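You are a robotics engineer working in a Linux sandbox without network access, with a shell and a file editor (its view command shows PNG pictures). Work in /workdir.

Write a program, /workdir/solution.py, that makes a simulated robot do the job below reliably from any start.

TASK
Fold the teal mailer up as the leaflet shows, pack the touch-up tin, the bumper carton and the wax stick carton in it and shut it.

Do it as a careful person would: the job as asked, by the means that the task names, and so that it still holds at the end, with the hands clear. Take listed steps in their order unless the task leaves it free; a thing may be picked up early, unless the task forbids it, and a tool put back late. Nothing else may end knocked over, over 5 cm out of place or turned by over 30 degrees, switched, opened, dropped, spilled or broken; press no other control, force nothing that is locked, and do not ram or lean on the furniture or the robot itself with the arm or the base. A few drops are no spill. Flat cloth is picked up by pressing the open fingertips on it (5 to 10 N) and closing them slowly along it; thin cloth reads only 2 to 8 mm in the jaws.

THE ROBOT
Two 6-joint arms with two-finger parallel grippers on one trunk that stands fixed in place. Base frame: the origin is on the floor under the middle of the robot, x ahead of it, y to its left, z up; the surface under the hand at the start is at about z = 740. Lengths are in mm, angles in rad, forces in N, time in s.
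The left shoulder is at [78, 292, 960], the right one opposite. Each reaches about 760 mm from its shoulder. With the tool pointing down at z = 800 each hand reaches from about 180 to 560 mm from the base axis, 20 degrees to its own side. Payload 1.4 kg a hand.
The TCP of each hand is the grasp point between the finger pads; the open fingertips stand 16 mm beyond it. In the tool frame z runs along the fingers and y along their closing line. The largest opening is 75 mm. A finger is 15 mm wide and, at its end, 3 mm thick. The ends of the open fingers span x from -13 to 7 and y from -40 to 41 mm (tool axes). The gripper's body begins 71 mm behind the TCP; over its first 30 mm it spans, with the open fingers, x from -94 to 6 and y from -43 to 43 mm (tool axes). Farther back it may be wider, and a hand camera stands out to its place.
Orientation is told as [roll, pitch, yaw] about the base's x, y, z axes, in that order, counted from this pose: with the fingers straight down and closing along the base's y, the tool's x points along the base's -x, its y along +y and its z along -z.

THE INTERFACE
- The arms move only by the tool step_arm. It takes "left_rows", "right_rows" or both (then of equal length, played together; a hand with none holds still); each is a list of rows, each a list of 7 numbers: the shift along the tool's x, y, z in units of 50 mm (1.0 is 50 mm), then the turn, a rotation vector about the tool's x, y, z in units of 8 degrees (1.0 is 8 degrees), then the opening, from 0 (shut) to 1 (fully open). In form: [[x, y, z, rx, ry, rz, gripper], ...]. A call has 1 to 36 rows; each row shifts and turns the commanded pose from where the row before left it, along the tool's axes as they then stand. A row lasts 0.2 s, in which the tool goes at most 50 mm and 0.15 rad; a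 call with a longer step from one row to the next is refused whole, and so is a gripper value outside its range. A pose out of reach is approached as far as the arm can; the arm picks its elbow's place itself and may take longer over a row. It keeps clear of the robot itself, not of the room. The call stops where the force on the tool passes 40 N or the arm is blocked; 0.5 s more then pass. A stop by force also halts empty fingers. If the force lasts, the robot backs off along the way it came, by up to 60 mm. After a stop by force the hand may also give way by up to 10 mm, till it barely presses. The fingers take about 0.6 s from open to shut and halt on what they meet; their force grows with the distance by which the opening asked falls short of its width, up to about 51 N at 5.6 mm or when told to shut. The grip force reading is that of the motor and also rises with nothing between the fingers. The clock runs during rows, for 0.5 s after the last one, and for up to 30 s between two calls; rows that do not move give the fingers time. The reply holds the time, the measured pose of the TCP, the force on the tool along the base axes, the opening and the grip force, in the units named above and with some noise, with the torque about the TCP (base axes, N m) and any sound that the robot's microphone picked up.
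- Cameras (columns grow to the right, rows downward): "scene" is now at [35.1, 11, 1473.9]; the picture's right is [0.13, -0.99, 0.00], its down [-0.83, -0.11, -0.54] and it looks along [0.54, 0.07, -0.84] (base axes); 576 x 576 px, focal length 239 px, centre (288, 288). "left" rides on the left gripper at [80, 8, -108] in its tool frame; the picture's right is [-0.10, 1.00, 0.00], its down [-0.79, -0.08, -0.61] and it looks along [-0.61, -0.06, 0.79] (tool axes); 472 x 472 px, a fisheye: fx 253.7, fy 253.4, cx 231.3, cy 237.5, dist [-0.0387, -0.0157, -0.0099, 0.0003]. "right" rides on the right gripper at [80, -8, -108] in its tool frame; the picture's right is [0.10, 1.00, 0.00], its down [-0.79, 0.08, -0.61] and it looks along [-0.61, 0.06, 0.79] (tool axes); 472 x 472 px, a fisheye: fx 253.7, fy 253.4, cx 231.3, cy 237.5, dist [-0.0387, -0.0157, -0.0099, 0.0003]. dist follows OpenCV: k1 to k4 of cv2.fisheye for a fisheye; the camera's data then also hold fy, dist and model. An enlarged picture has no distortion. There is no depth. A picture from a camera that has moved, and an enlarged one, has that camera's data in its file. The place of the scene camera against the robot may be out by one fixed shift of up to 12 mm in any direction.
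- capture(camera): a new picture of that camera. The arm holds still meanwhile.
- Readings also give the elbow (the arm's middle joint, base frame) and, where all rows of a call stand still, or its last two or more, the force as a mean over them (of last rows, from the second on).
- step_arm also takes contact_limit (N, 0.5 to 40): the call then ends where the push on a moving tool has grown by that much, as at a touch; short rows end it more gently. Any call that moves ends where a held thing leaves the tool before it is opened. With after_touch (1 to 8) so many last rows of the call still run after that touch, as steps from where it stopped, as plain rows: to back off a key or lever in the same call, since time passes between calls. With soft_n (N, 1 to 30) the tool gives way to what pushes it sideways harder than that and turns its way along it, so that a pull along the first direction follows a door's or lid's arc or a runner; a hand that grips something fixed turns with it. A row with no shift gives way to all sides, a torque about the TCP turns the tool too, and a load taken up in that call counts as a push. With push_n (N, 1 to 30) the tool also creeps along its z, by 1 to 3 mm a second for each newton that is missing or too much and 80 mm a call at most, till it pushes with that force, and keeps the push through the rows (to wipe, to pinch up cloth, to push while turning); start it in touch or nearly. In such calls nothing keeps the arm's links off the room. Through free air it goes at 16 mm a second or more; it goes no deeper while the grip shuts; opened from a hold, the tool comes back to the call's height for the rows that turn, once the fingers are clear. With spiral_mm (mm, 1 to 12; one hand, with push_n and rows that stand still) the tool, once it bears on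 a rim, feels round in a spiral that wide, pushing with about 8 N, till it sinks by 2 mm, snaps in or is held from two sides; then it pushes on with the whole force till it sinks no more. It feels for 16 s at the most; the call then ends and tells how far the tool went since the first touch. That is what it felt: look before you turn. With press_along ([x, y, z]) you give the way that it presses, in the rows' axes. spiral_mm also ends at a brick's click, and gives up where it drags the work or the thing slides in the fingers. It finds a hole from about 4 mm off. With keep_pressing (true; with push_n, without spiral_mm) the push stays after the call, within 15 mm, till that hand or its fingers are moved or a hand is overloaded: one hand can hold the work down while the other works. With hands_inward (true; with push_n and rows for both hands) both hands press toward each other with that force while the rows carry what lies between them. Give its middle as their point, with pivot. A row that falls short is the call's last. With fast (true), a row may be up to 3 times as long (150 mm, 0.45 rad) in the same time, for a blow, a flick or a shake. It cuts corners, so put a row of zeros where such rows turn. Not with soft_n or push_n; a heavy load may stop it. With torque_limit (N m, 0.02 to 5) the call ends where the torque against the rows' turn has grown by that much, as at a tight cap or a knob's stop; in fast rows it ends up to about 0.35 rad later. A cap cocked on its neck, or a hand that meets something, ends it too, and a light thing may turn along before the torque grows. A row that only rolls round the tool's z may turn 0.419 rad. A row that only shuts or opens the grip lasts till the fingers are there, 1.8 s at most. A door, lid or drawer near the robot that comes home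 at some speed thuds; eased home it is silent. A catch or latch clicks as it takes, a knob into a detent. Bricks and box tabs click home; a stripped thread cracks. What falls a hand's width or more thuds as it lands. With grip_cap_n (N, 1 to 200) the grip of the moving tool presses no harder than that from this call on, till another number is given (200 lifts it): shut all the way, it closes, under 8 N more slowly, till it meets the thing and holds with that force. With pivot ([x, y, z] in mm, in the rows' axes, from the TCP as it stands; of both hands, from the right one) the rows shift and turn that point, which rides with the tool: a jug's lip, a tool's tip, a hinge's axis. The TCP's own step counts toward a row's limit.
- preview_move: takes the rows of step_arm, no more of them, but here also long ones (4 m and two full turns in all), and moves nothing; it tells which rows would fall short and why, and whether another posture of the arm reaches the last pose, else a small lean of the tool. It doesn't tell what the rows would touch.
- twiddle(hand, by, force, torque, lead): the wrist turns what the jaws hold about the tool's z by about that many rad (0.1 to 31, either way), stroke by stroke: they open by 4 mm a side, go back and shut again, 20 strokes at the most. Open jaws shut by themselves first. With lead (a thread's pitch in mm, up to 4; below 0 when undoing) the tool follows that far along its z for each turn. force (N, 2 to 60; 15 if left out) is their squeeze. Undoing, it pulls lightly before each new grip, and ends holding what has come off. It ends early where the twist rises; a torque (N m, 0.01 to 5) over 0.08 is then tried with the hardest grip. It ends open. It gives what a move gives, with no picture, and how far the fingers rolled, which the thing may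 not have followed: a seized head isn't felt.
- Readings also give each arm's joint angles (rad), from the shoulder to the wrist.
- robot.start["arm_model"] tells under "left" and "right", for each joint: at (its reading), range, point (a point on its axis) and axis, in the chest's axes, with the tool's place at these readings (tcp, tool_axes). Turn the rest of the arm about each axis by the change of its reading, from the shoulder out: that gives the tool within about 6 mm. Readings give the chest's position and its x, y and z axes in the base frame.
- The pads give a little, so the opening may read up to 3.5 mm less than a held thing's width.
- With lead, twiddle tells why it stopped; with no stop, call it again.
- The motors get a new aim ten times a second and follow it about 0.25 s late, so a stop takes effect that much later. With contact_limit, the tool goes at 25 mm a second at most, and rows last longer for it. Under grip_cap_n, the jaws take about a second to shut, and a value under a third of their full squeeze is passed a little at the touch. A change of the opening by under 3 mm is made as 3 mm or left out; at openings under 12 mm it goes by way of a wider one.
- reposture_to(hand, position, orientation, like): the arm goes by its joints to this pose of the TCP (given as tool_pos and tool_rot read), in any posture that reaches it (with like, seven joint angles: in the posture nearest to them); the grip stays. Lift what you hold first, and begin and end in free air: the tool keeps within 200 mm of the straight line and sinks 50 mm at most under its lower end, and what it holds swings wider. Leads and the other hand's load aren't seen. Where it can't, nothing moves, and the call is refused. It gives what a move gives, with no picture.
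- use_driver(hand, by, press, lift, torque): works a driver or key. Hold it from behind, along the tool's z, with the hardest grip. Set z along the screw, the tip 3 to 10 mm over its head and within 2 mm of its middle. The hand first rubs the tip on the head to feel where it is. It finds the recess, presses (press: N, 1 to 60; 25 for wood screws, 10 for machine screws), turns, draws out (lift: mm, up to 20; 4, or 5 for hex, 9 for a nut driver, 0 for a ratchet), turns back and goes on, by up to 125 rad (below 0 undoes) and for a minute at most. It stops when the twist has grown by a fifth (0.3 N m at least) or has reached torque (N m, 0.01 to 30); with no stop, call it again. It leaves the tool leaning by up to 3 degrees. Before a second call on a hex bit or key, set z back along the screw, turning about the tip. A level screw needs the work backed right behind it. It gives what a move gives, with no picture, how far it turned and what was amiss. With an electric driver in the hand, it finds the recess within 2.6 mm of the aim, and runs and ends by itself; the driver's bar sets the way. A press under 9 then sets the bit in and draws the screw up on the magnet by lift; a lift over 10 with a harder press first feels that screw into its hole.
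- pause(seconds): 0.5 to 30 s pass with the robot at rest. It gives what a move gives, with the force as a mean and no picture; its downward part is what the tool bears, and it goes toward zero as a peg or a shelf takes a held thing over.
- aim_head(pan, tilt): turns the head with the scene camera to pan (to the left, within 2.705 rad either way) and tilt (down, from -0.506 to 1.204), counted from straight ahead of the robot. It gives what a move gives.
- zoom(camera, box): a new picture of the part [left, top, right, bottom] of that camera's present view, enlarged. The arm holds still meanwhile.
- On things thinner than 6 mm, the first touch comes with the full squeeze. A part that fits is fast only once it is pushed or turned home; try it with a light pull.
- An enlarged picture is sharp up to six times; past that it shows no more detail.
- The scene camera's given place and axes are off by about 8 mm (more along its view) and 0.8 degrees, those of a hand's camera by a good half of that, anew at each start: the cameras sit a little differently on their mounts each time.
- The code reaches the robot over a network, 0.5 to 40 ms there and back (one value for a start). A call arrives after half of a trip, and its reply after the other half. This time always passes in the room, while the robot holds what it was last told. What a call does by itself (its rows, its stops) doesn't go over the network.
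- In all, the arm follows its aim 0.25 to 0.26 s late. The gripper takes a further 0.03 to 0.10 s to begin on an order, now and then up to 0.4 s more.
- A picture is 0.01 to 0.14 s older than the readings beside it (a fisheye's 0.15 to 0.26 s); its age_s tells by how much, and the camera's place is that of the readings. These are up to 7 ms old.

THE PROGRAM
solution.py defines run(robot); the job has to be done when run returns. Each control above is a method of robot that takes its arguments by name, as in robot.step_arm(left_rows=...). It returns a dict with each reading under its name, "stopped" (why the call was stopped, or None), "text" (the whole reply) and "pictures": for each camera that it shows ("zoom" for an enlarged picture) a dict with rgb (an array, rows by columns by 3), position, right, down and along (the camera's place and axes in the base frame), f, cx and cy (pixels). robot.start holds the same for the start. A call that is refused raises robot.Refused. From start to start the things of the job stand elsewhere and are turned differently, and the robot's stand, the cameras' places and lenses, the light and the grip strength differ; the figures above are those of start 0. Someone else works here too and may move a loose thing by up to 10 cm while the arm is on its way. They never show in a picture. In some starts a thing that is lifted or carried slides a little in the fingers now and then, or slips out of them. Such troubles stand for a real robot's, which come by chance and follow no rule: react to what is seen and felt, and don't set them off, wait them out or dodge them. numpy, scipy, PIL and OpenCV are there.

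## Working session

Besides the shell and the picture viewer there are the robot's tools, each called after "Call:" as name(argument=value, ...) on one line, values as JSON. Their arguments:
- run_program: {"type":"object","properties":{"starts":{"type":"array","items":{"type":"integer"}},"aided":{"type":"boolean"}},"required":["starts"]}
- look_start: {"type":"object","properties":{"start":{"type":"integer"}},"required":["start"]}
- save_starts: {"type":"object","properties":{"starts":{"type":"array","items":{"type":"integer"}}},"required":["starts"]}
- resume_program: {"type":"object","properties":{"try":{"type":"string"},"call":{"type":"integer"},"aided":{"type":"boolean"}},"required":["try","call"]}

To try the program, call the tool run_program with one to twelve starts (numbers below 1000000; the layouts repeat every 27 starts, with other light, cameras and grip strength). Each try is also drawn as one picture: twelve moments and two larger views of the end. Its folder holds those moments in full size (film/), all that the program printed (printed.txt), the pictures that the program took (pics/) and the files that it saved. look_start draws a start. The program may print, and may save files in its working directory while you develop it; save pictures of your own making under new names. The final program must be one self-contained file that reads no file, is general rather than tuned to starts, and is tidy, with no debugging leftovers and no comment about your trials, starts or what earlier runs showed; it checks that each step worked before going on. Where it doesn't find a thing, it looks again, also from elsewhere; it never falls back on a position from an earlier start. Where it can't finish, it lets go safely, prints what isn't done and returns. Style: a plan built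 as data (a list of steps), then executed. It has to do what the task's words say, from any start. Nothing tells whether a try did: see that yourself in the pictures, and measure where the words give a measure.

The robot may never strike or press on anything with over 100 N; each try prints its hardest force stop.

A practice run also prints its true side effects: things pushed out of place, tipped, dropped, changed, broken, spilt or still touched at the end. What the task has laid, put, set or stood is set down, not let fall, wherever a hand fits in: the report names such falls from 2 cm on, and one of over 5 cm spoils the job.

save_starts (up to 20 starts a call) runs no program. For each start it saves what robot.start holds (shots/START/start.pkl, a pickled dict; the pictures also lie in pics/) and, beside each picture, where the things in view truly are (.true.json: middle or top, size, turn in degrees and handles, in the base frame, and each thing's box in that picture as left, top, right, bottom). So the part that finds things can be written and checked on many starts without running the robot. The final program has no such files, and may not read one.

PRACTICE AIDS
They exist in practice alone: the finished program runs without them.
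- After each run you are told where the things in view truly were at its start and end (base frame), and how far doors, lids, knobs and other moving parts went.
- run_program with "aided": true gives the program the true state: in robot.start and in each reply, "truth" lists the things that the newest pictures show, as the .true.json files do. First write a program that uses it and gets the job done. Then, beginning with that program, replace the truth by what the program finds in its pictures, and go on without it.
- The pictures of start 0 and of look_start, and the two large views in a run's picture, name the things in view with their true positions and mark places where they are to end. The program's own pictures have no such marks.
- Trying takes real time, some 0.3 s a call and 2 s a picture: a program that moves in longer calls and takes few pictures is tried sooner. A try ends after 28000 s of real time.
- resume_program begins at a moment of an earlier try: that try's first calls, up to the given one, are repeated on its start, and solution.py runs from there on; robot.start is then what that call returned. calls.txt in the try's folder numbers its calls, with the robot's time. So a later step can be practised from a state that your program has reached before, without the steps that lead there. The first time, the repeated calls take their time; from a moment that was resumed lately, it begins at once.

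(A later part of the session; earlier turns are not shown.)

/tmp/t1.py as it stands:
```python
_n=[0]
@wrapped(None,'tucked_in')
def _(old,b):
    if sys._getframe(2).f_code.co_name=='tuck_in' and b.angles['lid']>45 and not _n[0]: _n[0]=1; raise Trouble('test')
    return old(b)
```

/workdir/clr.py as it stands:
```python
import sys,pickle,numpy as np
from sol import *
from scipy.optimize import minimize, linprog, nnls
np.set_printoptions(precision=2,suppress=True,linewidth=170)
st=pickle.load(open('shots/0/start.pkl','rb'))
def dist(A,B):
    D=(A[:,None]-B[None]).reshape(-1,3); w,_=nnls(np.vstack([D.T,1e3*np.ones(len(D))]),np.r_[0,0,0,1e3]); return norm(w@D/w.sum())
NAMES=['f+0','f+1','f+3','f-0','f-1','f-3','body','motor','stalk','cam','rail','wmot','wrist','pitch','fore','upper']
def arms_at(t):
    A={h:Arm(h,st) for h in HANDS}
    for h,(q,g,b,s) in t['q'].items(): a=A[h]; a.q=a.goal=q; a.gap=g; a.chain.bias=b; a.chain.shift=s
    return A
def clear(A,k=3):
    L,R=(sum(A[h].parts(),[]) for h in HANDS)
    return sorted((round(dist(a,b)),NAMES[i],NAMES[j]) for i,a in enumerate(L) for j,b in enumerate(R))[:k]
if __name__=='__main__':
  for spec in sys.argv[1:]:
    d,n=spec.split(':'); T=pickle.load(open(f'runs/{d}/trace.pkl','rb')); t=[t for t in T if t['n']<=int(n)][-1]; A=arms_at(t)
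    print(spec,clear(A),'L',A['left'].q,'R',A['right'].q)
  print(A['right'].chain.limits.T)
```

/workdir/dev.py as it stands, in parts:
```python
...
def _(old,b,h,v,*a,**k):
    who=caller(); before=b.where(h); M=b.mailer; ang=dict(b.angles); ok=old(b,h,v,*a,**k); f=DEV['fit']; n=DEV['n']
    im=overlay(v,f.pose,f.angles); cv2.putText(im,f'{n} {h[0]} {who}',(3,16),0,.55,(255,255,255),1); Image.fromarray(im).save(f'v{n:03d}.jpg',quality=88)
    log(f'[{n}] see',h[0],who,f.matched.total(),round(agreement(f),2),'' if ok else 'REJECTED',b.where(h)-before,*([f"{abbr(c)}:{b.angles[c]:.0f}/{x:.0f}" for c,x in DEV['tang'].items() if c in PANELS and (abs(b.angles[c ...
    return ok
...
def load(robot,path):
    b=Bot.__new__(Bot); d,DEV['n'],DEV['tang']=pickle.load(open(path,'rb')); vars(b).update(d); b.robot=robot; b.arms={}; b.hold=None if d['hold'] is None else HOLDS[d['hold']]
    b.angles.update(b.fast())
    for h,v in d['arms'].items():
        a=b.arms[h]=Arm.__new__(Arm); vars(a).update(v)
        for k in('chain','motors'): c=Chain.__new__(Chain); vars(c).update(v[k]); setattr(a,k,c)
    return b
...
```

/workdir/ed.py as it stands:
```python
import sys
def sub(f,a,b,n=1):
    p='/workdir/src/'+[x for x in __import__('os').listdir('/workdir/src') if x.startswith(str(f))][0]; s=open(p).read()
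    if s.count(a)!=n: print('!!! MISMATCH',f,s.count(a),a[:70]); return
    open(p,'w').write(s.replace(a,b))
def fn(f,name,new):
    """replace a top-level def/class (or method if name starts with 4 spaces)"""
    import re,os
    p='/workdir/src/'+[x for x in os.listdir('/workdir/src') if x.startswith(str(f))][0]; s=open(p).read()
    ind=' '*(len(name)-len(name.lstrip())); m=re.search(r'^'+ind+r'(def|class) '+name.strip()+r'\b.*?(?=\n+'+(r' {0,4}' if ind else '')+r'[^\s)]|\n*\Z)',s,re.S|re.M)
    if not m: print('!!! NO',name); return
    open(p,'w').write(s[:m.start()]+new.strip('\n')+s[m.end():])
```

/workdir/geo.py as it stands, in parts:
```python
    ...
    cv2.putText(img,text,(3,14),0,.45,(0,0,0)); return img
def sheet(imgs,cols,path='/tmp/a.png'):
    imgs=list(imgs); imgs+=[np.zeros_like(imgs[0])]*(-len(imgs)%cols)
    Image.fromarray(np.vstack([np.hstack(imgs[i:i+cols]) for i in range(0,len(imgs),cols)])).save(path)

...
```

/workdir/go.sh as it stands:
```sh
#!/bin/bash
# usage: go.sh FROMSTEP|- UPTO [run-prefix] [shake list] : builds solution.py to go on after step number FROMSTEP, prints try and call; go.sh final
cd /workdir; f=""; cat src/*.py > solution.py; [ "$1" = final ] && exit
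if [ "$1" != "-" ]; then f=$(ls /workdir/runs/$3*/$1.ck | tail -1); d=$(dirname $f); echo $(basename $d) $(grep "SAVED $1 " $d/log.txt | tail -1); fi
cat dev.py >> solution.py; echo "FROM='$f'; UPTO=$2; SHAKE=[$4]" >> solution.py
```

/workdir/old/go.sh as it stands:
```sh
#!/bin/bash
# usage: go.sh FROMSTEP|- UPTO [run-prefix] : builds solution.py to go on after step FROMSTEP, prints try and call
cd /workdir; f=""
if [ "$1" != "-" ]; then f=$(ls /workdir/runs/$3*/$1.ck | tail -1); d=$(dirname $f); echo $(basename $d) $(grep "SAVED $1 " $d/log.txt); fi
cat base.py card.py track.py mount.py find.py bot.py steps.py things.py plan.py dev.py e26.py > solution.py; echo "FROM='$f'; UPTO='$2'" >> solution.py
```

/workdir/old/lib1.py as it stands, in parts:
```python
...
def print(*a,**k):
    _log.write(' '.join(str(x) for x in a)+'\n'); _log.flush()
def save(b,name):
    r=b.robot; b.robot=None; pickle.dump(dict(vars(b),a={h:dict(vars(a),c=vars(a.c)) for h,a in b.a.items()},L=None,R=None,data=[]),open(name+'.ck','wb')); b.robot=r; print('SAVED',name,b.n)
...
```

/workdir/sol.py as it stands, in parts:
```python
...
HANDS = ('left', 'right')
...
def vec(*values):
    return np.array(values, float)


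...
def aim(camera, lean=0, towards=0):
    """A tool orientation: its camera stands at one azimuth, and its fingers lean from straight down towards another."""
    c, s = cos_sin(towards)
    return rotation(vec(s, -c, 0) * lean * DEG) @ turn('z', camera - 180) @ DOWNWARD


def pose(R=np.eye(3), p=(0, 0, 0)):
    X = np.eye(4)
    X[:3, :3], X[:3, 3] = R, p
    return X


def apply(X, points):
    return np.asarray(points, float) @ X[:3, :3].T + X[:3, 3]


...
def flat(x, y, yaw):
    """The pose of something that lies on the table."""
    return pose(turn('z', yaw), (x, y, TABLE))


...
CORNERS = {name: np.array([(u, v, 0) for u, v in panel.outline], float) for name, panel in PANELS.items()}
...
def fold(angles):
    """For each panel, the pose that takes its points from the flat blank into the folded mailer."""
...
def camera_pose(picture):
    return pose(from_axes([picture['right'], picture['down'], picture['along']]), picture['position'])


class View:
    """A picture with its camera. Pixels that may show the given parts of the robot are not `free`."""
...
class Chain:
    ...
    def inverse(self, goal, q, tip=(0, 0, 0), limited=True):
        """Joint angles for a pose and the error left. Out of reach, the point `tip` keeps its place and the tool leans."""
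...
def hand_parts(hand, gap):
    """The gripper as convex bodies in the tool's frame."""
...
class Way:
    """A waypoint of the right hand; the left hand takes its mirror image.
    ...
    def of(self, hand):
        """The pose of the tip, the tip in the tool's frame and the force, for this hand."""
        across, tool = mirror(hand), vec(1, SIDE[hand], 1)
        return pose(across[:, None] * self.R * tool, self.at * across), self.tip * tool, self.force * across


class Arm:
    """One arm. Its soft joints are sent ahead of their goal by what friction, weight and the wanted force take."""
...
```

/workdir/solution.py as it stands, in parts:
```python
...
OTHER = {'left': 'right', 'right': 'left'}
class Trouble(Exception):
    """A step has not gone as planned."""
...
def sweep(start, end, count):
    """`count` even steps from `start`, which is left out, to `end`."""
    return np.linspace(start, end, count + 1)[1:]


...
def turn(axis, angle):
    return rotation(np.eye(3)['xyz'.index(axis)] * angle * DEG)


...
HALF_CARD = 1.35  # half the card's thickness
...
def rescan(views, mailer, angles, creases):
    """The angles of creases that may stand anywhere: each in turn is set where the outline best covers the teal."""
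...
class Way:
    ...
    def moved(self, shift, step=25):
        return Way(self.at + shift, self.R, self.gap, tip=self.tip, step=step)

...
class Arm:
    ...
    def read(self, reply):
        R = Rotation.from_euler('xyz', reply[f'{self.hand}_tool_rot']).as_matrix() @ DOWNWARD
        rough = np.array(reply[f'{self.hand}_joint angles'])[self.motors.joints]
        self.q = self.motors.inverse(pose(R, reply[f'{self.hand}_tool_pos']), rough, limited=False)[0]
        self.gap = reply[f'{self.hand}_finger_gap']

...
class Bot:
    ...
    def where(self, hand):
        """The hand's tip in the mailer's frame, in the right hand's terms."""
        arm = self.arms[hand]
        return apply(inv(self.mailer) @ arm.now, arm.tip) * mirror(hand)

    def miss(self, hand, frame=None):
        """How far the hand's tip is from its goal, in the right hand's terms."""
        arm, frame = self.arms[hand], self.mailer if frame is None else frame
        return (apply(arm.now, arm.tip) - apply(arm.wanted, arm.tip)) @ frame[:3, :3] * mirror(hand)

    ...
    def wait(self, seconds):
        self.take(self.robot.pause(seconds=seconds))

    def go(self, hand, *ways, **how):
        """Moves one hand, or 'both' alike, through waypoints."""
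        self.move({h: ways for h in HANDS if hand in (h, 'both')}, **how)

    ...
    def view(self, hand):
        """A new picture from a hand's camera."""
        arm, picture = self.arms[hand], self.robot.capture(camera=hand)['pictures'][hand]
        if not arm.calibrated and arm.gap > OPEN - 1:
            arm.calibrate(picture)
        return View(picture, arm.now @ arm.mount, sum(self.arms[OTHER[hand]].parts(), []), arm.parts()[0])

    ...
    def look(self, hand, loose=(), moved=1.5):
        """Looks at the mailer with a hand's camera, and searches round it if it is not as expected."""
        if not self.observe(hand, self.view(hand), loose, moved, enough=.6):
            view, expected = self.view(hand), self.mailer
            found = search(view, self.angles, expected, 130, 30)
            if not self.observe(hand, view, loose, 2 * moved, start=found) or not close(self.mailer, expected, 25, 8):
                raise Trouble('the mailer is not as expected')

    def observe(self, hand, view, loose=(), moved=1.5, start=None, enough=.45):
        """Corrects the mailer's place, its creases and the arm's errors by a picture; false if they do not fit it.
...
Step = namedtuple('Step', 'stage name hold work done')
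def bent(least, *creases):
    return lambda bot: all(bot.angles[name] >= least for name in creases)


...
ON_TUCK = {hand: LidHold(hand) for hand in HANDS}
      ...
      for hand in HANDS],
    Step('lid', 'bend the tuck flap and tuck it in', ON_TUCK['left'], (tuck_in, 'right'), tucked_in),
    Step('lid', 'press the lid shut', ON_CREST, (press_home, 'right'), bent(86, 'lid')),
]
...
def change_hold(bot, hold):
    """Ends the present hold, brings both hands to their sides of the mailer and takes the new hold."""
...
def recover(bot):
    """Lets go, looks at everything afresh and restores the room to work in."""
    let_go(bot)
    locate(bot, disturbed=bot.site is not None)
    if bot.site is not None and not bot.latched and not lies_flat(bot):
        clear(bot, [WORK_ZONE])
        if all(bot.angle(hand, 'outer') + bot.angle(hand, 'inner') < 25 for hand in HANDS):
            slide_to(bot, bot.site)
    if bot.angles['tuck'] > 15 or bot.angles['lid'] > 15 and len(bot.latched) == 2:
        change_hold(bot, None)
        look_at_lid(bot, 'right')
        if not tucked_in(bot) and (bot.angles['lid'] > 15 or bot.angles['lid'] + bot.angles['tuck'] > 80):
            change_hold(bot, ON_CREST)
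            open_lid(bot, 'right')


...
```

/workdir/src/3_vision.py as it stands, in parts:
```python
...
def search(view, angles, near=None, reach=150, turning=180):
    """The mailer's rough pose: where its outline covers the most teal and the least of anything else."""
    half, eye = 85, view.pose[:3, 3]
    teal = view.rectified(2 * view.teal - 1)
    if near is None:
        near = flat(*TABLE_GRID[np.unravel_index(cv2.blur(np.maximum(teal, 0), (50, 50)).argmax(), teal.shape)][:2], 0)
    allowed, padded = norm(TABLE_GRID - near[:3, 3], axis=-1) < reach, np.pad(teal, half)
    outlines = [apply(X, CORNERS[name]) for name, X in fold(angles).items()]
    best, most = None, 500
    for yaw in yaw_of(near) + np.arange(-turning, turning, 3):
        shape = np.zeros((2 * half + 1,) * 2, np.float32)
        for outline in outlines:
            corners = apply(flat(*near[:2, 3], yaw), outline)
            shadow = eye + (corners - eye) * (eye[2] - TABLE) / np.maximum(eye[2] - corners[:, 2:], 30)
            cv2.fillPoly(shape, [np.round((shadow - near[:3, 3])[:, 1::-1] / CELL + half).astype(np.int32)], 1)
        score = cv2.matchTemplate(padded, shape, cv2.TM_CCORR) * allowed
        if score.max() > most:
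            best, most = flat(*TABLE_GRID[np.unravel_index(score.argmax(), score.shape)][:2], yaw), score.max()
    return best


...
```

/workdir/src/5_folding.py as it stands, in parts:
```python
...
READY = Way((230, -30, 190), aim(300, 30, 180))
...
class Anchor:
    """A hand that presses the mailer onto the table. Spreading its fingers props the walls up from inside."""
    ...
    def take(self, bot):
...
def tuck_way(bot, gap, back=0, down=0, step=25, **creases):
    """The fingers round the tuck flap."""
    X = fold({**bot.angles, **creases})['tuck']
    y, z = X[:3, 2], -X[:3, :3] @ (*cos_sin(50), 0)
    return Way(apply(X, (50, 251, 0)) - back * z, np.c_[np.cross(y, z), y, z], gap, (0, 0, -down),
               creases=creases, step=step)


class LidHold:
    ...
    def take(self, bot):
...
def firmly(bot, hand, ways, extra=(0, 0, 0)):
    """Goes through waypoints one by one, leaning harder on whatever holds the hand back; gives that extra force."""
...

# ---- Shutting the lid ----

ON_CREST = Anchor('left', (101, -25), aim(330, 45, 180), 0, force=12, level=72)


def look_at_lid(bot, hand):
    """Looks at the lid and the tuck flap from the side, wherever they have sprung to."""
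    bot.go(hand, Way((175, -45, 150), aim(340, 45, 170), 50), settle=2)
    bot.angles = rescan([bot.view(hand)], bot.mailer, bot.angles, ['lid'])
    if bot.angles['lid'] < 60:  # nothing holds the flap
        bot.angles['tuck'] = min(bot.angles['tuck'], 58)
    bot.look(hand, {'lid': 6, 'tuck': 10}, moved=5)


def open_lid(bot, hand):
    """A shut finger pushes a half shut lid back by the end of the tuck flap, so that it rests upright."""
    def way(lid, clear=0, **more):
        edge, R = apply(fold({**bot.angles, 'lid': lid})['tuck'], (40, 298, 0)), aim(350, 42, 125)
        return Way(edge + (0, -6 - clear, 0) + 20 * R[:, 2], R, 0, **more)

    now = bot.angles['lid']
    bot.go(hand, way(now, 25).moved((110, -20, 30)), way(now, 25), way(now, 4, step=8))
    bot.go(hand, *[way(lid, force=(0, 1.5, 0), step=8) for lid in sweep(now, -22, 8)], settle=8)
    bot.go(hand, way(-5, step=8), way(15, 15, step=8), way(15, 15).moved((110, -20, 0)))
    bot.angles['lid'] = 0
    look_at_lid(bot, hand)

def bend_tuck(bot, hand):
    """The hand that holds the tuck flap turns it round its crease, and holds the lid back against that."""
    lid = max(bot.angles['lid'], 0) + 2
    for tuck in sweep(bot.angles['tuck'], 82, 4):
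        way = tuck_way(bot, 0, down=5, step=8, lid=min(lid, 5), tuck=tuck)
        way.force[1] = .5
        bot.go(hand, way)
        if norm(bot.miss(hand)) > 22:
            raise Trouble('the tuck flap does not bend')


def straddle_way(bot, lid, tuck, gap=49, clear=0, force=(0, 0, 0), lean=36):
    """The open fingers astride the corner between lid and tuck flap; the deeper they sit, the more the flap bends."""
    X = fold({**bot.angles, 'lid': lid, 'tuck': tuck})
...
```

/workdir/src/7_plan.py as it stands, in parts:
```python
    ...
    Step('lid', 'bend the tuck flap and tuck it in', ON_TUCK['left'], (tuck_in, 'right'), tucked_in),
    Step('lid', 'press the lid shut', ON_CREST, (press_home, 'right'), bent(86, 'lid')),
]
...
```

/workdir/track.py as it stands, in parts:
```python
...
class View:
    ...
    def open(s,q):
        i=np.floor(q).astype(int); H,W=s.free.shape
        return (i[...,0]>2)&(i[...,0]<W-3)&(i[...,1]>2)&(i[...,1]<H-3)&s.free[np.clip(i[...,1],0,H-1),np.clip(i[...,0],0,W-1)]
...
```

Call:
resume_program(try="106_start47", call=550, aided=true)

```text
start 47: the program ran to its end; ended at 1208 s after 149 calls; force stops 0; side effects: none; picture: runs/115_start47/film.png
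truly, at the start (base frame, mm): teal mailer middle [279.0, -126.0, 741.0], turned -65.0 degrees; touch-up tin middle [456.0, 215.0, 751.0], turned -76.0 degrees; teal mailer inside top [283.0, -124.0, 743.0], turned -65.0 degrees; bumper carton middle [485.0, -425.0, 750.0], turned -151.0 degrees; wax stick carton middle [366.0, -481.0, 749.0], turned 103.0 degrees; teal mailer left back ear middle [308.0, 25.0, 741.0], turned to 0.0 degrees (shut 90.0, open 0.0); teal mailer left outer wall middle [221.0, -1.0, 741.0], turned to -0.0 degrees (shut 90.0, open 0.0); teal mailer left wall top middle [206.0, 34.0, 741.0], turned to 0.0 degrees (shut 90.0, open 0.0); teal mailer left inner wall middle [190.0, 67.0, 741.0], turned to 0.0 degrees (shut 90.0, open 0.0); teal mailer back wall middle [362.0, -88.0, 741.0], turned to -0.0 degrees (shut 90.0, open 0.0); teal mailer left lid wing middle [394.0, 56.0, 741.0], turned to 0.0 degrees (shut 90.0, open 0.0); teal mailer left front ear middle [145.0, -50.0, 741.0], turned to -0.0 degrees (shut 90.0, open 0.0); teal mailer lid middle [443.0, -50.0, 741.0], turned to -0.0 degrees (shut 90.0, open 0.0); teal mailer front wall middle [197.0, -164.0, 741.0], turned to 0.0 degrees (shut 90.0, open 0.0); teal mailer right inner wall middle [368.0, -320.0, 741.0], turned to 0.0 degrees (shut 90.0, open 0.0); teal mailer right wall top middle [353.0, -286.0, 741.0], turned to 0.0 degrees (shut 90.0, open 0.0)
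truly, at the end (base frame, mm): teal mailer middle [422.0, -16.0, 741.0], turned -90.0 degrees; touch-up tin middle [433.0, 37.0, 754.0], turned -64.0 degrees; teal mailer inside top [426.0, -16.0, 743.0], turned -90.0 degrees; bumper carton middle [430.0, -26.0, 753.0], turned 180.0 degrees; wax stick carton middle [424.0, -79.0, 752.0], turned -180.0 degrees; teal mailer right wall top middle [422.0, -116.0, 811.0], turned to 80.5 degrees (shut 90.0, open 0.0); teal mailer right lid wing middle [435.0, -104.0, 851.0], turned to 98.6 degrees (shut 90.0, open 0.0); teal mailer right outer wall middle [422.0, -120.0, 776.0], turned to 89.7 degrees (shut 90.0, open 0.0); teal mailer right inner wall middle [422.0, -112.0, 778.0], turned to 98.8 degrees (shut 90.0, open 0.0); teal mailer left wall top middle [422.0, 84.0, 811.0], turned to 80.6 degrees (shut 90.0, open 0.0); teal mailer left lid wing middle [435.0, 73.0, 851.0], turned to 96.3 degrees (shut 90.0, open 0.0); teal mailer left outer wall middle [422.0, 87.0, 776.0], turned to 89.7 degrees (shut 90.0, open 0.0); teal mailer left inner wall middle [422.0, 80.0, 778.0], turned to 98.7 degrees (shut 90.0, open 0.0); teal mailer tuck flap middle [405.0, -16.0, 913.0], turned to 63.6 degrees (shut 90.0, open 0.0)
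truly, parts that move: teal mailer left back ear turns from 90 (shut) to 0 (open) degrees: 0 at the start, 0 to 0 on the way, 0 at the end; teal mailer left outer wall turns from 90 (shut) to 0 (open) degrees: -0 at the start, -0 to 90.3 on the way, 89.7 at the end; teal mailer left wall top turns from 90 (shut) to 0 (open) degrees: 0 at the start, 0 to 80.6 on the way, 80.6 at the end; teal mailer left inner wall turns from 90 (shut) to 0 (open) degrees: 0 at the start, 0 to 98.9 on the way, 98.7 at the end; teal mailer back wall turns from 90 (shut) to 0 (open) degrees: -0 at the start, -0 to 91.1 on the way, 89.1 at the end; teal mailer left lid wing turns from 90 (shut) to 0 (open) degrees: 0 at the start, 0 to 96.6 on the way, 96.3 at the end; teal mailer left front ear turns from 90 (shut) to 0 (open) degrees: -0 at the start, -0 to 89.5 on the way, 89.5 at the end; teal mailer lid turns from 90 (shut) to 0 (open) degrees: -0 at the start, -0.7 to 60.4 on the way, 24.2 at the end
Trouble in the step "bend the tuck flap and tuck it in": test.
Trouble in the step "bend the tuck flap and tuck it in": the mailer is not as expected.
Trouble in the step "bend the tuck flap and tuck it in": the mailer is not to be seen.
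Trouble in the step "bend the tuck flap and tuck it in": the mailer is not to be seen.
```

```bash
cd /workdir; awk '/TROUBLE/{on=1} on' runs/115*/log.txt | grep -v -e 'tuck_in:' -e let_go -e change_hold -e survey | sed -E "s,(bum|tou|wax)\[[^ ]* ,,g" | cut -c1-150 | head -60; tail -1 runs/115*/log.txt
```

```text
TROUBLE 26 test
RECOVER
[603] withdraw:6 lid=51 tuck=90 | r [1,370,95] e[-1,1,0] g75
[604] withdraw:8 lid=32 m[394,-11]-95 tuck=68 | r [54,314,175] e[-1,1,1] g75
[605] withdraw:8  | l [184,365,141] e[0,1,1] g0
[613] locate_mailer:9  | l [195,325,180] e[-1,1,0] g75 | r [202,325,179] e[-2,0,-1] g75
[615] see l locate_mailer:15 180 0.94  [3.2 2.6 0.6] tuck:114/68
[615] see r locate_mailer:15 188 0.94  [-0.4  0.5  0.3] tuck:116/68
rescan lid:33>37/32 tuck:116>96/68
[617] see l locate_mailer:15 189 0.92  [-0.8  0.4  0.3]
[617] see r locate_mailer:15 262 0.81  [-0.5 -0.8  0.3]
[618] look_at_lid:2  | r [175,-46,149] e[0,-1,-1] g50
rescan
[620] see r look_at_lid:6 266 0.77  [-1.5 -0.2 -0.7] back:89/91 lid:33/32 tuck:67/68
[621] take:1  | l [165,-24,136] e[1,1,0] g0
[622] see l take:2 151 0.58 REJECTED [0. 0. 0.]
[623] see l take:2 151 0.6  [-3.5 -0.1  0.4]
[624] take:3  | l [118,-27,88] e[0,-2,-1] g0
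[625] see l take:4 95 0.51  [ 2.1  0.9 -0.3]
[628] take:5  | l [105,-25,79] e[-1,0,0] g0
[629] take:9  | l [103,-27,71] e[2,-2,-3] g0
[630] open_lid:7  | r [32,-64,137] e[0,-1,0] g0
[631] open_lid:8 lid=18 m[418,-14]-87t21 tuck=55 | r [32,67,207] e[0,4,5] g0
[632] open_lid:9 lid=24 m[414,-15]-87 | r [142,-60,171] e[0,1,-1] g0
[633] look_at_lid:2  | r [175,-45,149] e[0,0,-1] g50
rescan lid:0>0/24
[635] see r look_at_lid:6 258 0.82  [-14.5 -39.2  -0.3] back:89/89 lid:22/24 tuck:59/55
recovered
== 26 bend the tuck flap and tuck it in
[637] release:1 m[415,-18]-87 | l [165,-23,137] e[0,2,1] g0
[639] take:1  | l [151,-71,169] e[1,-1,-1] g50
[640] see l take:2 311 0.92  [ 0.8 -3.7  0. ]
[644] take:3  | l [49,-1,174] e[-1,-1,-1] g14
[645] take:4 tuck=54 | l [48,-1,176] e[-2,-1,1] g2
[646] take:7 lid=31 m[417,-17]-88t2 tuck=48 | l [49,-6,169] e[-1,-6,-6] g2
[647] bend_tuck:6 m[419,-18]-87t13 | l [50,33,179] e[0,-2,-7] g2
[648] bend_tuck:6 lid=37 m[420,-18]-88t17 tuck=52 | l [49,29,174] e[-1,-6,-10] g2
[649] bend_tuck:6 lid=39 m[420,-18]-88t18 tuck=58 | l [49,30,172] e[-1,-4,-11] g2
[650] bend_tuck:6 m[420,-18]-87t19 tuck=63 | l [49,30,172] e[-1,-4,-9] g2
[651] take_over:3 lid=38 m[420,-18]-87t18 | r [-1,-5,225] e[-1,-2,0] g62
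[652] see r take_over:4 47 0.4 REJECTED [0. 0. 0.] back:89/89 lid:5/38 tuck:82/63
[653] see r take_over:4 42 0.36 REJECTED [0. 0. 0.] back:89/89 lid:5/38 tuck:82/63
TROUBLE 26 the mailer is not as expected
RECOVER
[654] withdraw:6 | r [16,427,219] e[0,-1,-3] g75
[655] withdraw:8  | r [89,461,302] e[-6,21,4] g75
[656] withdraw:6 lid=23 m[422,-16]-90 | l [33,428,167] e[1,-2,-5] g18
[657] withdraw:8 lid=24 | l [96,343,186] e[-2,-1,1] g18
RECOVER
[673] withdraw:6  | l [429,206,206] e[0,-2,-2] g34
[674] withdraw:8  | l [420,193,318] e[0,0,2] g34
[675] withdraw:6  | r [432,208,206] e[1,-1,-2] g75
[676] withdraw:8  | r [422,193,317] e[0,0,0] g75
[692] withdraw:6  | l [430,208,207] e[0,0,-1] g75
[693] withdraw:8  | l [420,192,317] e[-1,-1,1] g75
[694] withdraw:6  | r [432,208,207] e[1,0,-1] g75
[695] withdraw:8  | r [422,193,317] e[0,0,1] g75
FINAL UNDONE bend the tuck flap and tuck it in lid~5 lt=81 lw=96 lid=24 rt=80 rw=99 tuck=64
FINAL UNDONE bend the tuck flap and tuck it in lid~5 lt=81 lw=96 lid=24 rt=80 rw=99 tuck=64
```

```bash
cd /workdir; awk '/^\[657\]/{on=1} on' runs/115*/log.txt | sed -E "s,(bum|tou|wax)\[[^ ]* ,,g" | cut -c1-150 | head -24; ls runs/115*/pics | tail -32 | tr '\n' ' '
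```

```text
[657] withdraw:8 lid=24 | l [96,343,186] e[-2,-1,1] g18
[658] let_go:14  | l [430,210,209] e[0,0,-1] g18
[660] let_go:14  | r [430,209,209] e[0,-1,-1] g75
[662] survey:2  | l [429,210,210] e[-1,0,0] g18 | r [430,210,209] e[0,0,-1] g75
[665] survey:2  | l [331,300,332] e[1,0,2] g18 | r [330,301,331] e[0,1,1] g75
[669] survey:2  | l [429,208,208] e[-1,-2,-2] g18 | r [431,209,209] e[1,-1,-1] g75
RECOVER
[673] withdraw:6  | l [429,206,206] e[0,-2,-2] g34
[674] withdraw:8  | l [420,193,318] e[0,0,2] g34
[675] withdraw:6  | r [432,208,206] e[1,-1,-2] g75
[676] withdraw:8  | r [422,193,317] e[0,0,0] g75
[677] let_go:14  | l [430,208,209] e[0,-2,-1] g34
[679] let_go:14  | r [428,209,208] e[-2,-1,-2] g75
[681] survey:2  | l [430,209,210] e[0,-1,0] g34 | r [429,209,209] e[-1,-1,-1] g75
[684] survey:2  | l [331,299,332] e[1,-1,2] g34 | r [332,301,331] e[2,1,1] g75
[688] survey:2  | l [430,209,208] e[0,-1,-2] g34 | r [430,209,208] e[0,-1,-2] g75
[692] withdraw:6  | l [430,208,207] e[0,0,-1] g75
[693] withdraw:8  | l [420,192,317] e[-1,-1,1] g75
[694] withdraw:6  | r [432,208,207] e[1,0,-1] g75
[695] withdraw:8  | r [422,193,317] e[0,0,1] g75
[696] let_go:14  | l [429,207,208] e[-1,-3,-2] g75
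[698] let_go:14  | r [427,208,208] e[-3,-2,-2] g75
FINAL UNDONE bend the tuck flap and tuck it in lid~5 lt=81 lw=96 lid=24 rt=80 rw=99 tuck=64
693_right.json 693_right.png 698_left.json 698_left.png 711_right.json 711_right.png 712_right.json 712_right.png 722_scene.json 722_scene.png 723_zoom.json 723_zoom.png 726_scene.json 726_scene.png 727_zoom.json 727_zoom.png 730_scene.json 730_scene.png 731_zoom.json 731_zoom.png 741_scene.json 741_scene.png 742_zoom.json 742_zoom.png 745_scene.json 745_scene.png 746_zoom.json 746_zoom.png 749_scene.json 749_scene.png 750_zoom.json 750_zoom.png 
```

```bash
cd /workdir; cat > /tmp/y.py <<'E'
import sys,json; sys.path.insert(0,'/workdir')
from sol import *
from PIL import Image
def loadpic(p):
    d=json.load(open(p[:-4]+'.json')); d['rgb']=np.array(Image.open(p).convert('RGB')); return d
p=loadpic('/workdir/runs/115_start47/pics/723_zoom.png'); print({k:v for k,v in p.items() if k!='rgb'})
v=View(p,camera_pose(p)); Image.fromarray(np.hstack([p['rgb'],np.repeat((v.teal*255).astype(np.uint8)[...,None],3,2)])).save('/tmp/a.png')
E
python /tmp/y.py
```

```text
{'position': [19.7, -17.0, 1461.9], 'right': [-0.2497, -0.9683, 0.0], 'down': [-0.8878, 0.2289, -0.3994], 'along': [0.3867, -0.0997, -0.9168], 'f': 433.5, 'cx': 358.2, 'cy': 336.1, 'age_s': 0.034}
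```

View /tmp/a.png

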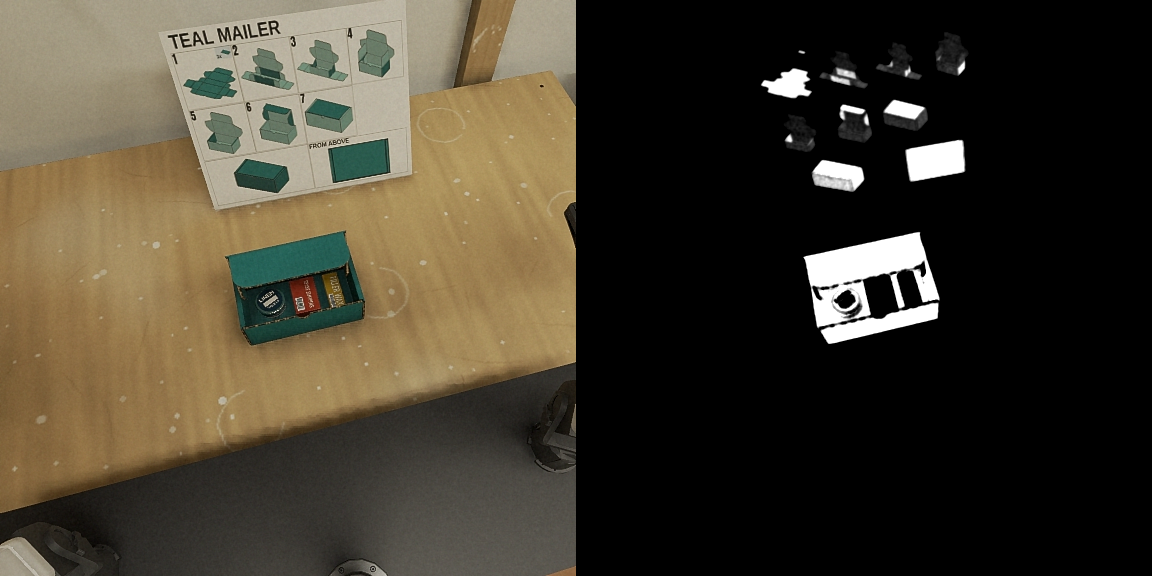

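```bash
cd /workdir; python - <<'E'
from ed import *
sub(3,"best, most = None, 500","best, most = None, 100")
E
cat > /tmp/y.py <<'E'
import sys; sys.path.insert(0,'/workdir')
from clr import *
from scipy.spatial import ConvexHull
A={h:Arm(h,st) for h in HANDS}
BASE={'back':90,'front':89.5,'left wing':92,'right wing':92}
def samples(n):
    c=CORNERS[n]; return np.vstack([np.linspace(a,b,max(2,int(norm(a-b)/4))) for a,b in zip(c,np.roll(c,-1,0))])
P=np.vstack([apply(fold({**BASE,'lid':l,'tuck':t})[n],samples(n)) for l,t in ((-20,50),(0,60),(20,65),(35,65),(3,82),(5,110),(15,113),(25,113),(35,113),(45,113),(55,113),(70,104),(90,88)) for n in('lid','tuck','right wing')])
P=P[(P[:,0]>30)&(P[:,2]>74)]
parts=hand_parts('right',0); H=[ConvexHull(p).equations for p in parts[0]+parts[1]]
def clear(w):
    X,tip,_=w.of('right'); Q=apply(inv(X@pose(p=-tip)),P)
    d=[(Q@h[:,:3].T+h[:,3]).max(1) for h in H]
    hi=P[:,2]>95
    return min(x.min() for x in d), min(x[hi].min() for x in d)
def solve(h,w,M,q0=None):
    a=A[h]; X,tip,_=w.of(h); q,e=a.chain.inverse(M@X@pose(p=-tip),a.home if q0 is None else q0,tip); C=np.vstack(sum(a.parts(q,20),[])[:-1])
    return q,e,C[C[:,2]<920,0].min(initial=999)
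res=[]
for cam in (270,285,300,315,330):
  for lean in (20,28,33,38,45):
    for tw in (120,135,150,165,180):
      for v in (-25,-40):
        w=Way((101,v,72),aim(cam,lean,tw),0); c=clear(w)
        z=w.R.T@vec(0,0,-1); ly,lx=np.degrees(np.arctan2(z[0],z[2])),np.degrees(np.arctan2(z[1],z[2]))
        if c[1]>7 or (cam,lean,tw)==(330,45,180):
            q,e,xm=solve('left',w,flat(400,0,-90))
            if e<1 and abs(lx)<32 and lean<45 or (cam,lean,tw)==(330,45,180): print(cam,lean,tw,v,'clear %.0f %.0f'%c,'in-plane %.0f side %.0f'%(ly,lx),'x%.0f'%xm,np.round(q,1))
E
python /tmp/y.py
```

```text
270 28 150 -25 clear 8 8 in-plane 15 side -25 x244 [0.4 0.4 2.1 0.3 1.3 0.4]
270 28 150 -40 clear 8 9 in-plane 15 side -25 x229 [0.4 0.3 2.2 0.3 1.3 0.4]
270 28 165 -25 clear 8 8 in-plane 8 side -27 x258 [0.3 0.4 2.  0.4 1.2 0.4]
270 28 165 -40 clear 8 8 in-plane 8 side -27 x243 [0.3 0.4 2.1 0.4 1.2 0.4]
270 28 180 -25 clear 8 8 in-plane 0 side -28 x288 [0.3 0.5 1.9 0.6 1.1 0.3]
270 28 180 -40 clear 8 8 in-plane 0 side -28 x273 [0.3 0.5 1.9 0.5 1.1 0.4]
270 33 135 -25 clear 8 8 in-plane 25 side -25 x229 [0.4 0.3 2.3 0.1 1.4 0.5]
270 33 135 -40 clear 8 8 in-plane 25 side -25 x214 [0.4 0.2 2.3 0.  1.4 0.5]
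270 33 150 -25 clear 7 13 in-plane 18 side -29 x240 [0.3 0.3 2.2 0.2 1.2 0.4]
270 33 150 -40 clear 8 13 in-plane 18 side -29 x225 [0.4 0.3 2.3 0.1 1.2 0.4]
270 38 120 -40 clear 8 8 in-plane 34 side -21 x201 [ 0.5  0.1  2.5 -0.1  1.6  0.5]
270 38 135 -25 clear 7 12 in-plane 29 side -29 x224 [ 0.4  0.2  2.4 -0.1  1.3  0.5]
270 38 135 -40 clear 8 13 in-plane 29 side -29 x209 [ 0.4  0.2  2.4 -0.1  1.3  0.5]
285 33 150 -40 clear 6 7 in-plane 25 side -25 x229 [0.4 0.3 2.3 0.1 1.2 0.2]
285 38 135 -40 clear 6 8 in-plane 34 side -21 x214 [ 0.5  0.2  2.4 -0.1  1.4  0.3]
285 38 150 -25 clear 7 9 in-plane 29 side -29 x241 [0.3 0.3 2.3 0.  1.2 0.2]
285 38 150 -40 clear 6 10 in-plane 29 side -29 x226 [0.4 0.3 2.3 0.  1.2 0.2]
300 38 165 -40 clear 6 7 in-plane 29 side -29 x252 [ 0.3  0.3  2.2  0.2  1.  -0.1]
330 45 180 -25 clear 7 7 in-plane 41 side -27 x320 [ 0.3  0.5  2.   0.4  0.8 -0.7]
330 45 180 -40 clear 6 8 in-plane 41 side -27 x305 [ 0.3  0.4  2.1  0.3  0.8 -0.6]
```

```bash
cd /workdir; cat > /tmp/e.py <<'E'
from ed import *
import re
p='/workdir/src/5_folding.py'; s=open(p).read(); s=s[:s.index('# ---- Shutting the lid ----')]
s+='''# ---- Shutting the lid ----

ON_CREST = Anchor('left', (100, -25), aim(330, 45, 180), 0, force=12, level=72)


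def straddle_way(bot, lid, tuck, gap=49, clear=0, force=(0, 0, 0), lean=36):
    """The open fingers astride the corner between lid and tuck flap; the deeper they sit, the more the flap bends."""
    X = fold({**bot.angles, 'lid': lid, 'tuck': tuck})
    R = turn('x', np.clip(lid - 15, -6, 34)) @ aim(0, np.interp(lid, (10, 55), (lean, 30)), 180)
    on_tuck, on_lid = (apply(X[name], (0, 235, -HALF_CARD - clear)) for name in ('tuck', 'lid'))
    along, normal, sign = X['tuck'][:3, 1], X['lid'][:3, 2], np.sign(R[1, 1])
    reach = (on_lid - on_tuck - sign * gap * R[:, 1]) @ normal / (along @ normal)
    return Way(on_tuck + reach * along, R, gap, force, (2, -sign * gap / 2, 16), {'lid': lid, 'tuck': tuck}, 6)


def lid_way(bot, lid, tilt=5, gap=70, force=0, clear=0):
    """The rear one of the open fingers on the lid."""
    X, R = fold({**bot.angles, 'lid': lid})['lid'], turn('x', tilt) @ aim(0, 28, 180)
    tip = 2, np.sign(R[1, 1]) * gap / 2, 16
    return Way(apply(X, (0, 195, -HALF_CARD - clear)), R, gap, X[:3, 2] * force, tip, {'lid': lid}, 5)


def tucked_in(bot):
    """Whether the tuck flap's end lies behind the front wall."""
    _, v, z = apply(fold(bot.angles)['tuck'], (0, 298, 0))
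    return v > -62 and z < 64


def over_box(bot, hand):
    return bot.where(hand)[0] < 60


def look_at_lid(bot, hand):
    """Looks at the lid and the tuck flap from the side, wherever they have sprung to."""
    bot.go(hand, Way((175, -45, 150), aim(340, 45, 170), 50), settle=2)
    bot.angles = rescan([bot.view(hand)], bot.mailer, bot.angles, ['lid'])
    if bot.angles['lid'] < 60:  # nothing holds the flap
        bot.angles['tuck'] = min(bot.angles['tuck'], 58)
    bot.look(hand, {'lid': 6, 'tuck': 10}, moved=5)


def straddle(bot, hand):
    """Comes down astride the bent tuck flap and bears on it."""
    over = straddle_way(bot, bot.angles['lid'], bot.angles['tuck'], 62, 8, lean=46)
    bot.go(hand, over.moved((150, 0, 45)), over.moved((0, 0, 32)), settle=2)
    bot.look(hand, {'lid': 5, 'tuck': 5})
    lid, tuck = bot.angles['lid'], bot.angles['tuck']
    bot.go(hand, straddle_way(bot, lid, tuck, 62, 8), straddle_way(bot, lid, tuck, 56, 3), trim=2)
    bot.go(hand, straddle_way(bot, lid, tuck, 54, force=turn('x', lid) @ (0, 0, -4)), settle=2, grip_cap_n=12)
    bot.go(hand, straddle_way(bot, lid, tuck + 4, 52, force=turn('x', lid) @ (0, 1.5, -5)), settle=2)


def bend_tuck(bot, hand):
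    """The hand that holds the tuck flap bends it, hands it to the other and then holds the box down by a side wall."""
    lid = max(bot.angles['lid'], 0) + 2
    for tuck in sweep(bot.angles['tuck'], np.clip(90 - lid, 66, 82), 4):
        way = tuck_way(bot, 0, down=5, step=8, lid=max(min(lid, 5), lid - 4), tuck=tuck)
        way.force[1] = .5
        bot.go(hand, way)
        if norm(bot.miss(hand)) > 22:
            raise Trouble('the tuck flap does not bend')
    straddle(bot, OTHER[hand])
    bot.go(hand, tuck_way(bot, 0), tuck_way(bot, 28), settle=3)
    out = tuck_way(bot, 28, 42, step=10)
    bot.go(hand, out, out.moved((75, 0, 10), 15), out.moved((130, 0, 30)), READY)
    bot.hold = ON_CREST
    bot.hold.take(bot)


def tuck_in(bot, hand, clearing=113):
    """Bends the tuck flap until it clears the front wall, and swings the lid down, with a look after each stage."""
    def way(lid, tuck):
        inward, forward = np.interp(tuck, (90, 110), (4, 2.5)), np.interp(tuck, (90, 110), (-1.5, 1.5))
        return straddle_way(bot, lid, tuck, np.interp(tuck, (75, 90), (53, 49)),
                            force=turn('x', lid) @ (0, -forward, -inward))

    if not over_box(bot, hand):
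        straddle(bot, hand)
    aimed, extra = clearing - 3, (0, 0, 0)
    for stage in range(12):
        seen = bot.observe(hand, bot.view(hand), {'lid': 5, 'tuck': 5}, enough=.25)
        lid, tuck = bot.angles['lid'], bot.angles['tuck']
        if seen and tucked_in(bot):
            break
        if not seen or tuck < np.interp(lid, (45, 62), (55, 100)):
            raise Trouble('the tuck flap has slipped from the fingers')
        if stage and tuck > 95:
            aimed += np.clip(.5 * (clearing - tuck), -4, 4)
        if tuck < clearing - 5:
            goal = min(aimed, tuck + 28)
            path = zip(sweep(lid, min(lid + 3, 52), 5), [*sweep(tuck, goal, 4), goal])
        else:
            path = [(angle, aimed) for angle in sweep(lid, lid + np.clip(62 - lid, 4, 15), 4)]
        extra = firmly(bot, hand, [way(*angles) for angles in path], extra)
    else:
        raise Trouble('the tuck flap would not go in')
    bot.go(hand, lid_way(bot, 66, 28, 54, 5), lid_way(bot, 70, 15, 70, 5), settle=2, grip_cap_n=200)
    bot.angles['tuck'] = 106


def press_home(bot, hand):
    """A finger presses the lid shut; then both hands leave the box, to see that it stays so."""
    now = bot.angles['lid']
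    if not over_box(bot, hand):
        over = lid_way(bot, now, clear=50)
        bot.go(hand, over.moved((120, 0, 20)), over.moved((0, 0, 0)), lid_way(bot, now, clear=5))
    for lid, force in ((max(now, 76), 5), (max(now, 84), 5), (90, 6), (92, 7)):
        bot.go(hand, lid_way(bot, lid, force=force), settle=3)
    bot.wait(3)
    bot.go(hand, lid_way(bot, 90, force=4), *[lid_way(bot, 90, clear=x) for x in (0, 10, 60)], settle=3)
    bot.angles['tuck'] = 88
    change_hold(bot, None)
    bot.wait(8)
    look_at_lid(bot, hand)


'''
open(p,'w').write(s)
sub(7,'''    Step('lid', 'bend the tuck flap and tuck it in', ON_TUCK['left'], (tuck_in, 'right'), tucked_in),
''','''    Step('lid', 'bend the tuck flap', ON_TUCK['left'], (bend_tuck, 'left'), bent(60, 'tuck')),
    Step('lid', 'tuck the flap in', ON_CREST, (tuck_in, 'right'), tucked_in),
''')
sub(7,'''        if not tucked_in(bot) and (bot.angles['lid'] > 15 or bot.angles['lid'] + bot.angles['tuck'] > 80):
            change_hold(bot, ON_CREST)
            open_lid(bot, 'right')
''','')
E
python /tmp/e.py; sed -i "s/('tuck_in','take_over','look_at')/('tuck_in','straddle','look_at')/" dev.py
./go.sh 25 99 106_start47; sed 's/>45/>57/' /tmp/t1.py >> solution.py
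```

```text
106_start47 SAVED 25 550
```

Call:
resume_program(try="106_start47", call=550, aided=true)

```text
start 47: the program ran to its end; ended at 1174 s after 132 calls; force stops 0; side effects: none; picture: runs/116_start47/film.png
truly, at the start (base frame, mm): teal mailer middle [279.0, -126.0, 741.0], turned -65.0 degrees; touch-up tin middle [456.0, 215.0, 751.0], turned -76.0 degrees; teal mailer inside top [283.0, -124.0, 743.0], turned -65.0 degrees; bumper carton middle [485.0, -425.0, 750.0], turned -151.0 degrees; wax stick carton middle [366.0, -481.0, 749.0], turned 103.0 degrees; teal mailer left back ear middle [308.0, 25.0, 741.0], turned to 0.0 degrees (shut 90.0, open 0.0); teal mailer left outer wall middle [221.0, -1.0, 741.0], turned to -0.0 degrees (shut 90.0, open 0.0); teal mailer left wall top middle [206.0, 34.0, 741.0], turned to 0.0 degrees (shut 90.0, open 0.0); teal mailer left inner wall middle [190.0, 67.0, 741.0], turned to 0.0 degrees (shut 90.0, open 0.0); teal mailer back wall middle [362.0, -88.0, 741.0], turned to -0.0 degrees (shut 90.0, open 0.0); teal mailer left lid wing middle [394.0, 56.0, 741.0], turned to 0.0 degrees (shut 90.0, open 0.0); teal mailer left front ear middle [145.0, -50.0, 741.0], turned to -0.0 degrees (shut 90.0, open 0.0); teal mailer lid middle [443.0, -50.0, 741.0], turned to -0.0 degrees (shut 90.0, open 0.0); teal mailer front wall middle [197.0, -164.0, 741.0], turned to 0.0 degrees (shut 90.0, open 0.0); teal mailer right inner wall middle [368.0, -320.0, 741.0], turned to 0.0 degrees (shut 90.0, open 0.0); teal mailer right wall top middle [353.0, -286.0, 741.0], turned to 0.0 degrees (shut 90.0, open 0.0)
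truly, at the end (base frame, mm): teal mailer middle [403.0, -8.0, 741.0], turned -94.0 degrees; touch-up tin middle [408.0, 43.0, 754.0], turned -66.0 degrees; teal mailer inside top [407.0, -8.0, 743.0], turned -94.0 degrees; bumper carton middle [409.0, -19.0, 753.0], turned 176.0 degrees; wax stick carton middle [399.0, -72.0, 752.0], turned 177.0 degrees; teal mailer right wall top middle [397.0, -108.0, 811.0], turned to 80.6 degrees (shut 90.0, open 0.0); teal mailer right outer wall middle [397.0, -112.0, 776.0], turned to 89.7 degrees (shut 90.0, open 0.0); teal mailer right inner wall middle [397.0, -104.0, 778.0], turned to 98.7 degrees (shut 90.0, open 0.0); teal mailer right lid wing middle [400.0, -96.0, 783.0], turned to 98.6 degrees (shut 90.0, open 0.0); teal mailer left wall top middle [409.0, 92.0, 811.0], turned to 80.6 degrees (shut 90.0, open 0.0); teal mailer left outer wall middle [410.0, 95.0, 776.0], turned to 89.7 degrees (shut 90.0, open 0.0); teal mailer left inner wall middle [409.0, 88.0, 778.0], turned to 98.7 degrees (shut 90.0, open 0.0); teal mailer left lid wing middle [410.0, 81.0, 783.0], turned to 96.4 degrees (shut 90.0, open 0.0)
truly, parts that move: teal mailer left back ear turns from 90 (shut) to 0 (open) degrees: 0 at the start, 0 to 0 on the way, 0 at the end; teal mailer left outer wall turns from 90 (shut) to 0 (open) degrees: -0 at the start, -0 to 90.3 on the way, 89.7 at the end; teal mailer left wall top turns from 90 (shut) to 0 (open) degrees: 0 at the start, 0 to 80.6 on the way, 80.6 at the end; teal mailer left inner wall turns from 90 (shut) to 0 (open) degrees: 0 at the start, 0 to 98.9 on the way, 98.7 at the end; teal mailer back wall turns from 90 (shut) to 0 (open) degrees: -0 at the start, -0 to 91.1 on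 the way, 90.9 at the end; teal mailer left lid wing turns from 90 (shut) to 0 (open) degrees: 0 at the start, 0 to 96.6 on the way, 96.4 at the end; teal mailer left front ear turns from 90 (shut) to 0 (open) degrees: -0 at the start, -0 to 90 on the way, 89.7 at the end; teal mailer lid turns from 90 (shut) to 0 (open) degrees: -0 at the start, -0.7 to 91.5 on the way, 91.5 at the end
Trouble in the step "tuck the flap in": test.
```

```bash
cd /workdir; awk '/TROUBLE/{on=1} on' runs/116*/log.txt | grep -v  -e let_go -e change_hold -e survey -e withdraw| sed -E "s,(bum|tou|wax)\[[^ ]* ,,g" | cut -c1-150 | head -60; tail -1 runs/116*/log.txt
```

```text
TROUBLE 27 test
RECOVER
[615] locate_mailer:9  | l [195,325,180] e[-1,1,0] g75 | r [202,325,179] e[-2,1,-1] g75
[617] see l locate_mailer:15 151 0.88  [ 2.3 -2.5  0.6] tuck:115/68
[617] see r locate_mailer:15 186 0.95  [ 6.1 10.8  0.4] tuck:113/68
rescan lid:33>37/32 tuck:113>96/68
[619] see l locate_mailer:15 165 0.93  [ 1.7 -2.7 -0.1]
[619] see r locate_mailer:15 195 0.98  [1.4 1.4 0.1]
[621] look_at_lid:2  | r [175,-46,149] e[0,-1,-1] g50
rescan
[623] see r look_at_lid:6 265 0.77  [ 1.5 -0.1 -0.8] back:89/91 lid:33/32 tuck:66/68
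recovered
== 27 tuck the flap in
[625] take:1  | l [163,-27,134] e[0,-2,-2] g0
[626] see l take:2 239 0.74  [ 2.5 -4.2 -0.2]
[627] take:3  | l [118,-28,88] e[0,-3,-2] g0
[628] see l take:4 167 0.61  [ 2.2 -0.9  0.4]
[631] take:5  | l [105,-26,78] e[0,-1,-1] g0
[632] take:9  | l [103,-27,71] e[3,-2,-3] g0
[633] straddle:3  | r [0,-61,194] e[0,1,1] g62
[634] see r straddle:4 121 0.67  [ 3.7  0.5 -1. ] back:89/91 lid:33/32 tuck:67/68
[637] straddle:6  | r [1,-57,160] e[1,0,0] g56
[638] straddle:7 lid=34 tuck=72 | r [6,-54,151] e[6,2,-5] g53
[639] straddle:8 lid=33 tuck=83 | r [8,-46,145] e[8,6,-8] g53
[640] see r tuck_in:11 142 0.52  [-2.4 -1.1  0.5] back:89/90 lid:34/33 tuck:80/83
[641] tuck_in:24 back=90 lid=31 tuck=99 | r [6,-37,137] e[6,7,-2] g50
[642] tuck_in:24 lid=33 tuck=102 | r [5,-37,132] e[5,4,-1] g50
[643] tuck_in:24 lid=38 tuck=104 | r [4,-41,124] e[4,-3,-3] g50
[644] tuck_in:24 lid=41 tuck=105 | r [2,-43,119] e[2,-7,-3] g50
[645] tuck_in:24 lid=42 tuck=108 | r [-1,-42,118] e[-1,-6,-3] g48
[646] see r tuck_in:11 147 0.72  [ 2.8  1.4 -1.6] back:89/90 lid:42/42 tuck:108/108
[647] tuck_in:24 lid=48 m[404,-7]-94 tuck=112 | r [-2,-44,104] e[-2,-4,0] g48
[648] tuck_in:24 tuck=115 | r [-5,-42,101] e[-5,-1,4] g48
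[649] tuck_in:24 lid=51 | r [-4,-42,95] e[-4,0,4] g48
[650] tuck_in:24 lid=53 | r [-4,-43,92] e[-4,1,6] g48
[651] see r tuck_in:11 90 0.56  [-2.4  0.5  1.5] back:89/89 lid:52/53 tuck:115/115
[652] tuck_in:24 m[404,-7]-93 | r [-5,-42,94] e[-5,2,4] g48
[653] tuck_in:24  | r [-5,-44,91] e[-5,1,5] g48
[654] tuck_in:24 lid=59 | r [-4,-46,84] e[-4,-1,2] g48
[655] tuck_in:24 lid=61 | r [-4,-46,81] e[-4,-1,2] g48
[656] see r tuck_in:11 120 0.56  [-1.1  1.2  1.8] back:89/89 lid:60/61 tuck:114/114
[657] tuck_in:24  | r [-5,-45,83] e[-5,1,2] g48
[658] tuck_in:24 lid=62 | r [-4,-46,81] e[-4,-1,1] g48
[659] tuck_in:24 lid=65 m[404,-8]-93 | r [-2,-47,77] e[-2,-2,-1] g48
[660] tuck_in:24 lid=67 tuck=114 | r [1,-47,74] e[1,-2,-3] g48
[661] see r tuck_in:11 121 0.49  [-0.9  0.7  0.3] back:89/90 lid:66/67 tuck:113/114
[662] tuck_in:27 lid=70 tuck=104 | r [-1,-5,95] e[-1,1,-1] g70
SAVED 27 662
== 28 press the lid shut
[663] press_home:7 lid=79 m[403,-8]-94 tuck=99 | r [1,-8,86] e[1,1,-4] g70
[664] press_home:7 lid=89 tuck=91 | r [0,-12,75] e[0,-1,-5] g70
[665] press_home:7 lid=91 tuck=88 | r [0,-13,72] e[0,-1,-1] g70
[666] press_home:7  | r [0,-13,71] e[0,-1,0] g70
[668] press_home:9 | r [3,-8,133] e[3,3,0] g70
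[670] release:1 | l [164,-24,137] e[1,1,1] g0
[673] look_at_lid:2  | r [175,-46,149] e[0,-1,-1] g50
rescan
[675] see r look_at_lid:6 338 0.83  [ 1.5 -3.7  0.2] back:89/91 lid:88/92 tuck:87/88
SAVED 28 675
FINAL ok lid~88 lt=81 lw=96 lid=92 rt=81 rw=99 tuck=88
FINAL ok lid~88 lt=81 lw=96 lid=92 rt=81 rw=99 tuck=88
```

```bash
cd /workdir; python - <<'E'
from ed import *
sub(7,"bent(86, 'lid')","bent(85, 'lid')")
E
./go.sh - 99
```

```text
(no output)
```

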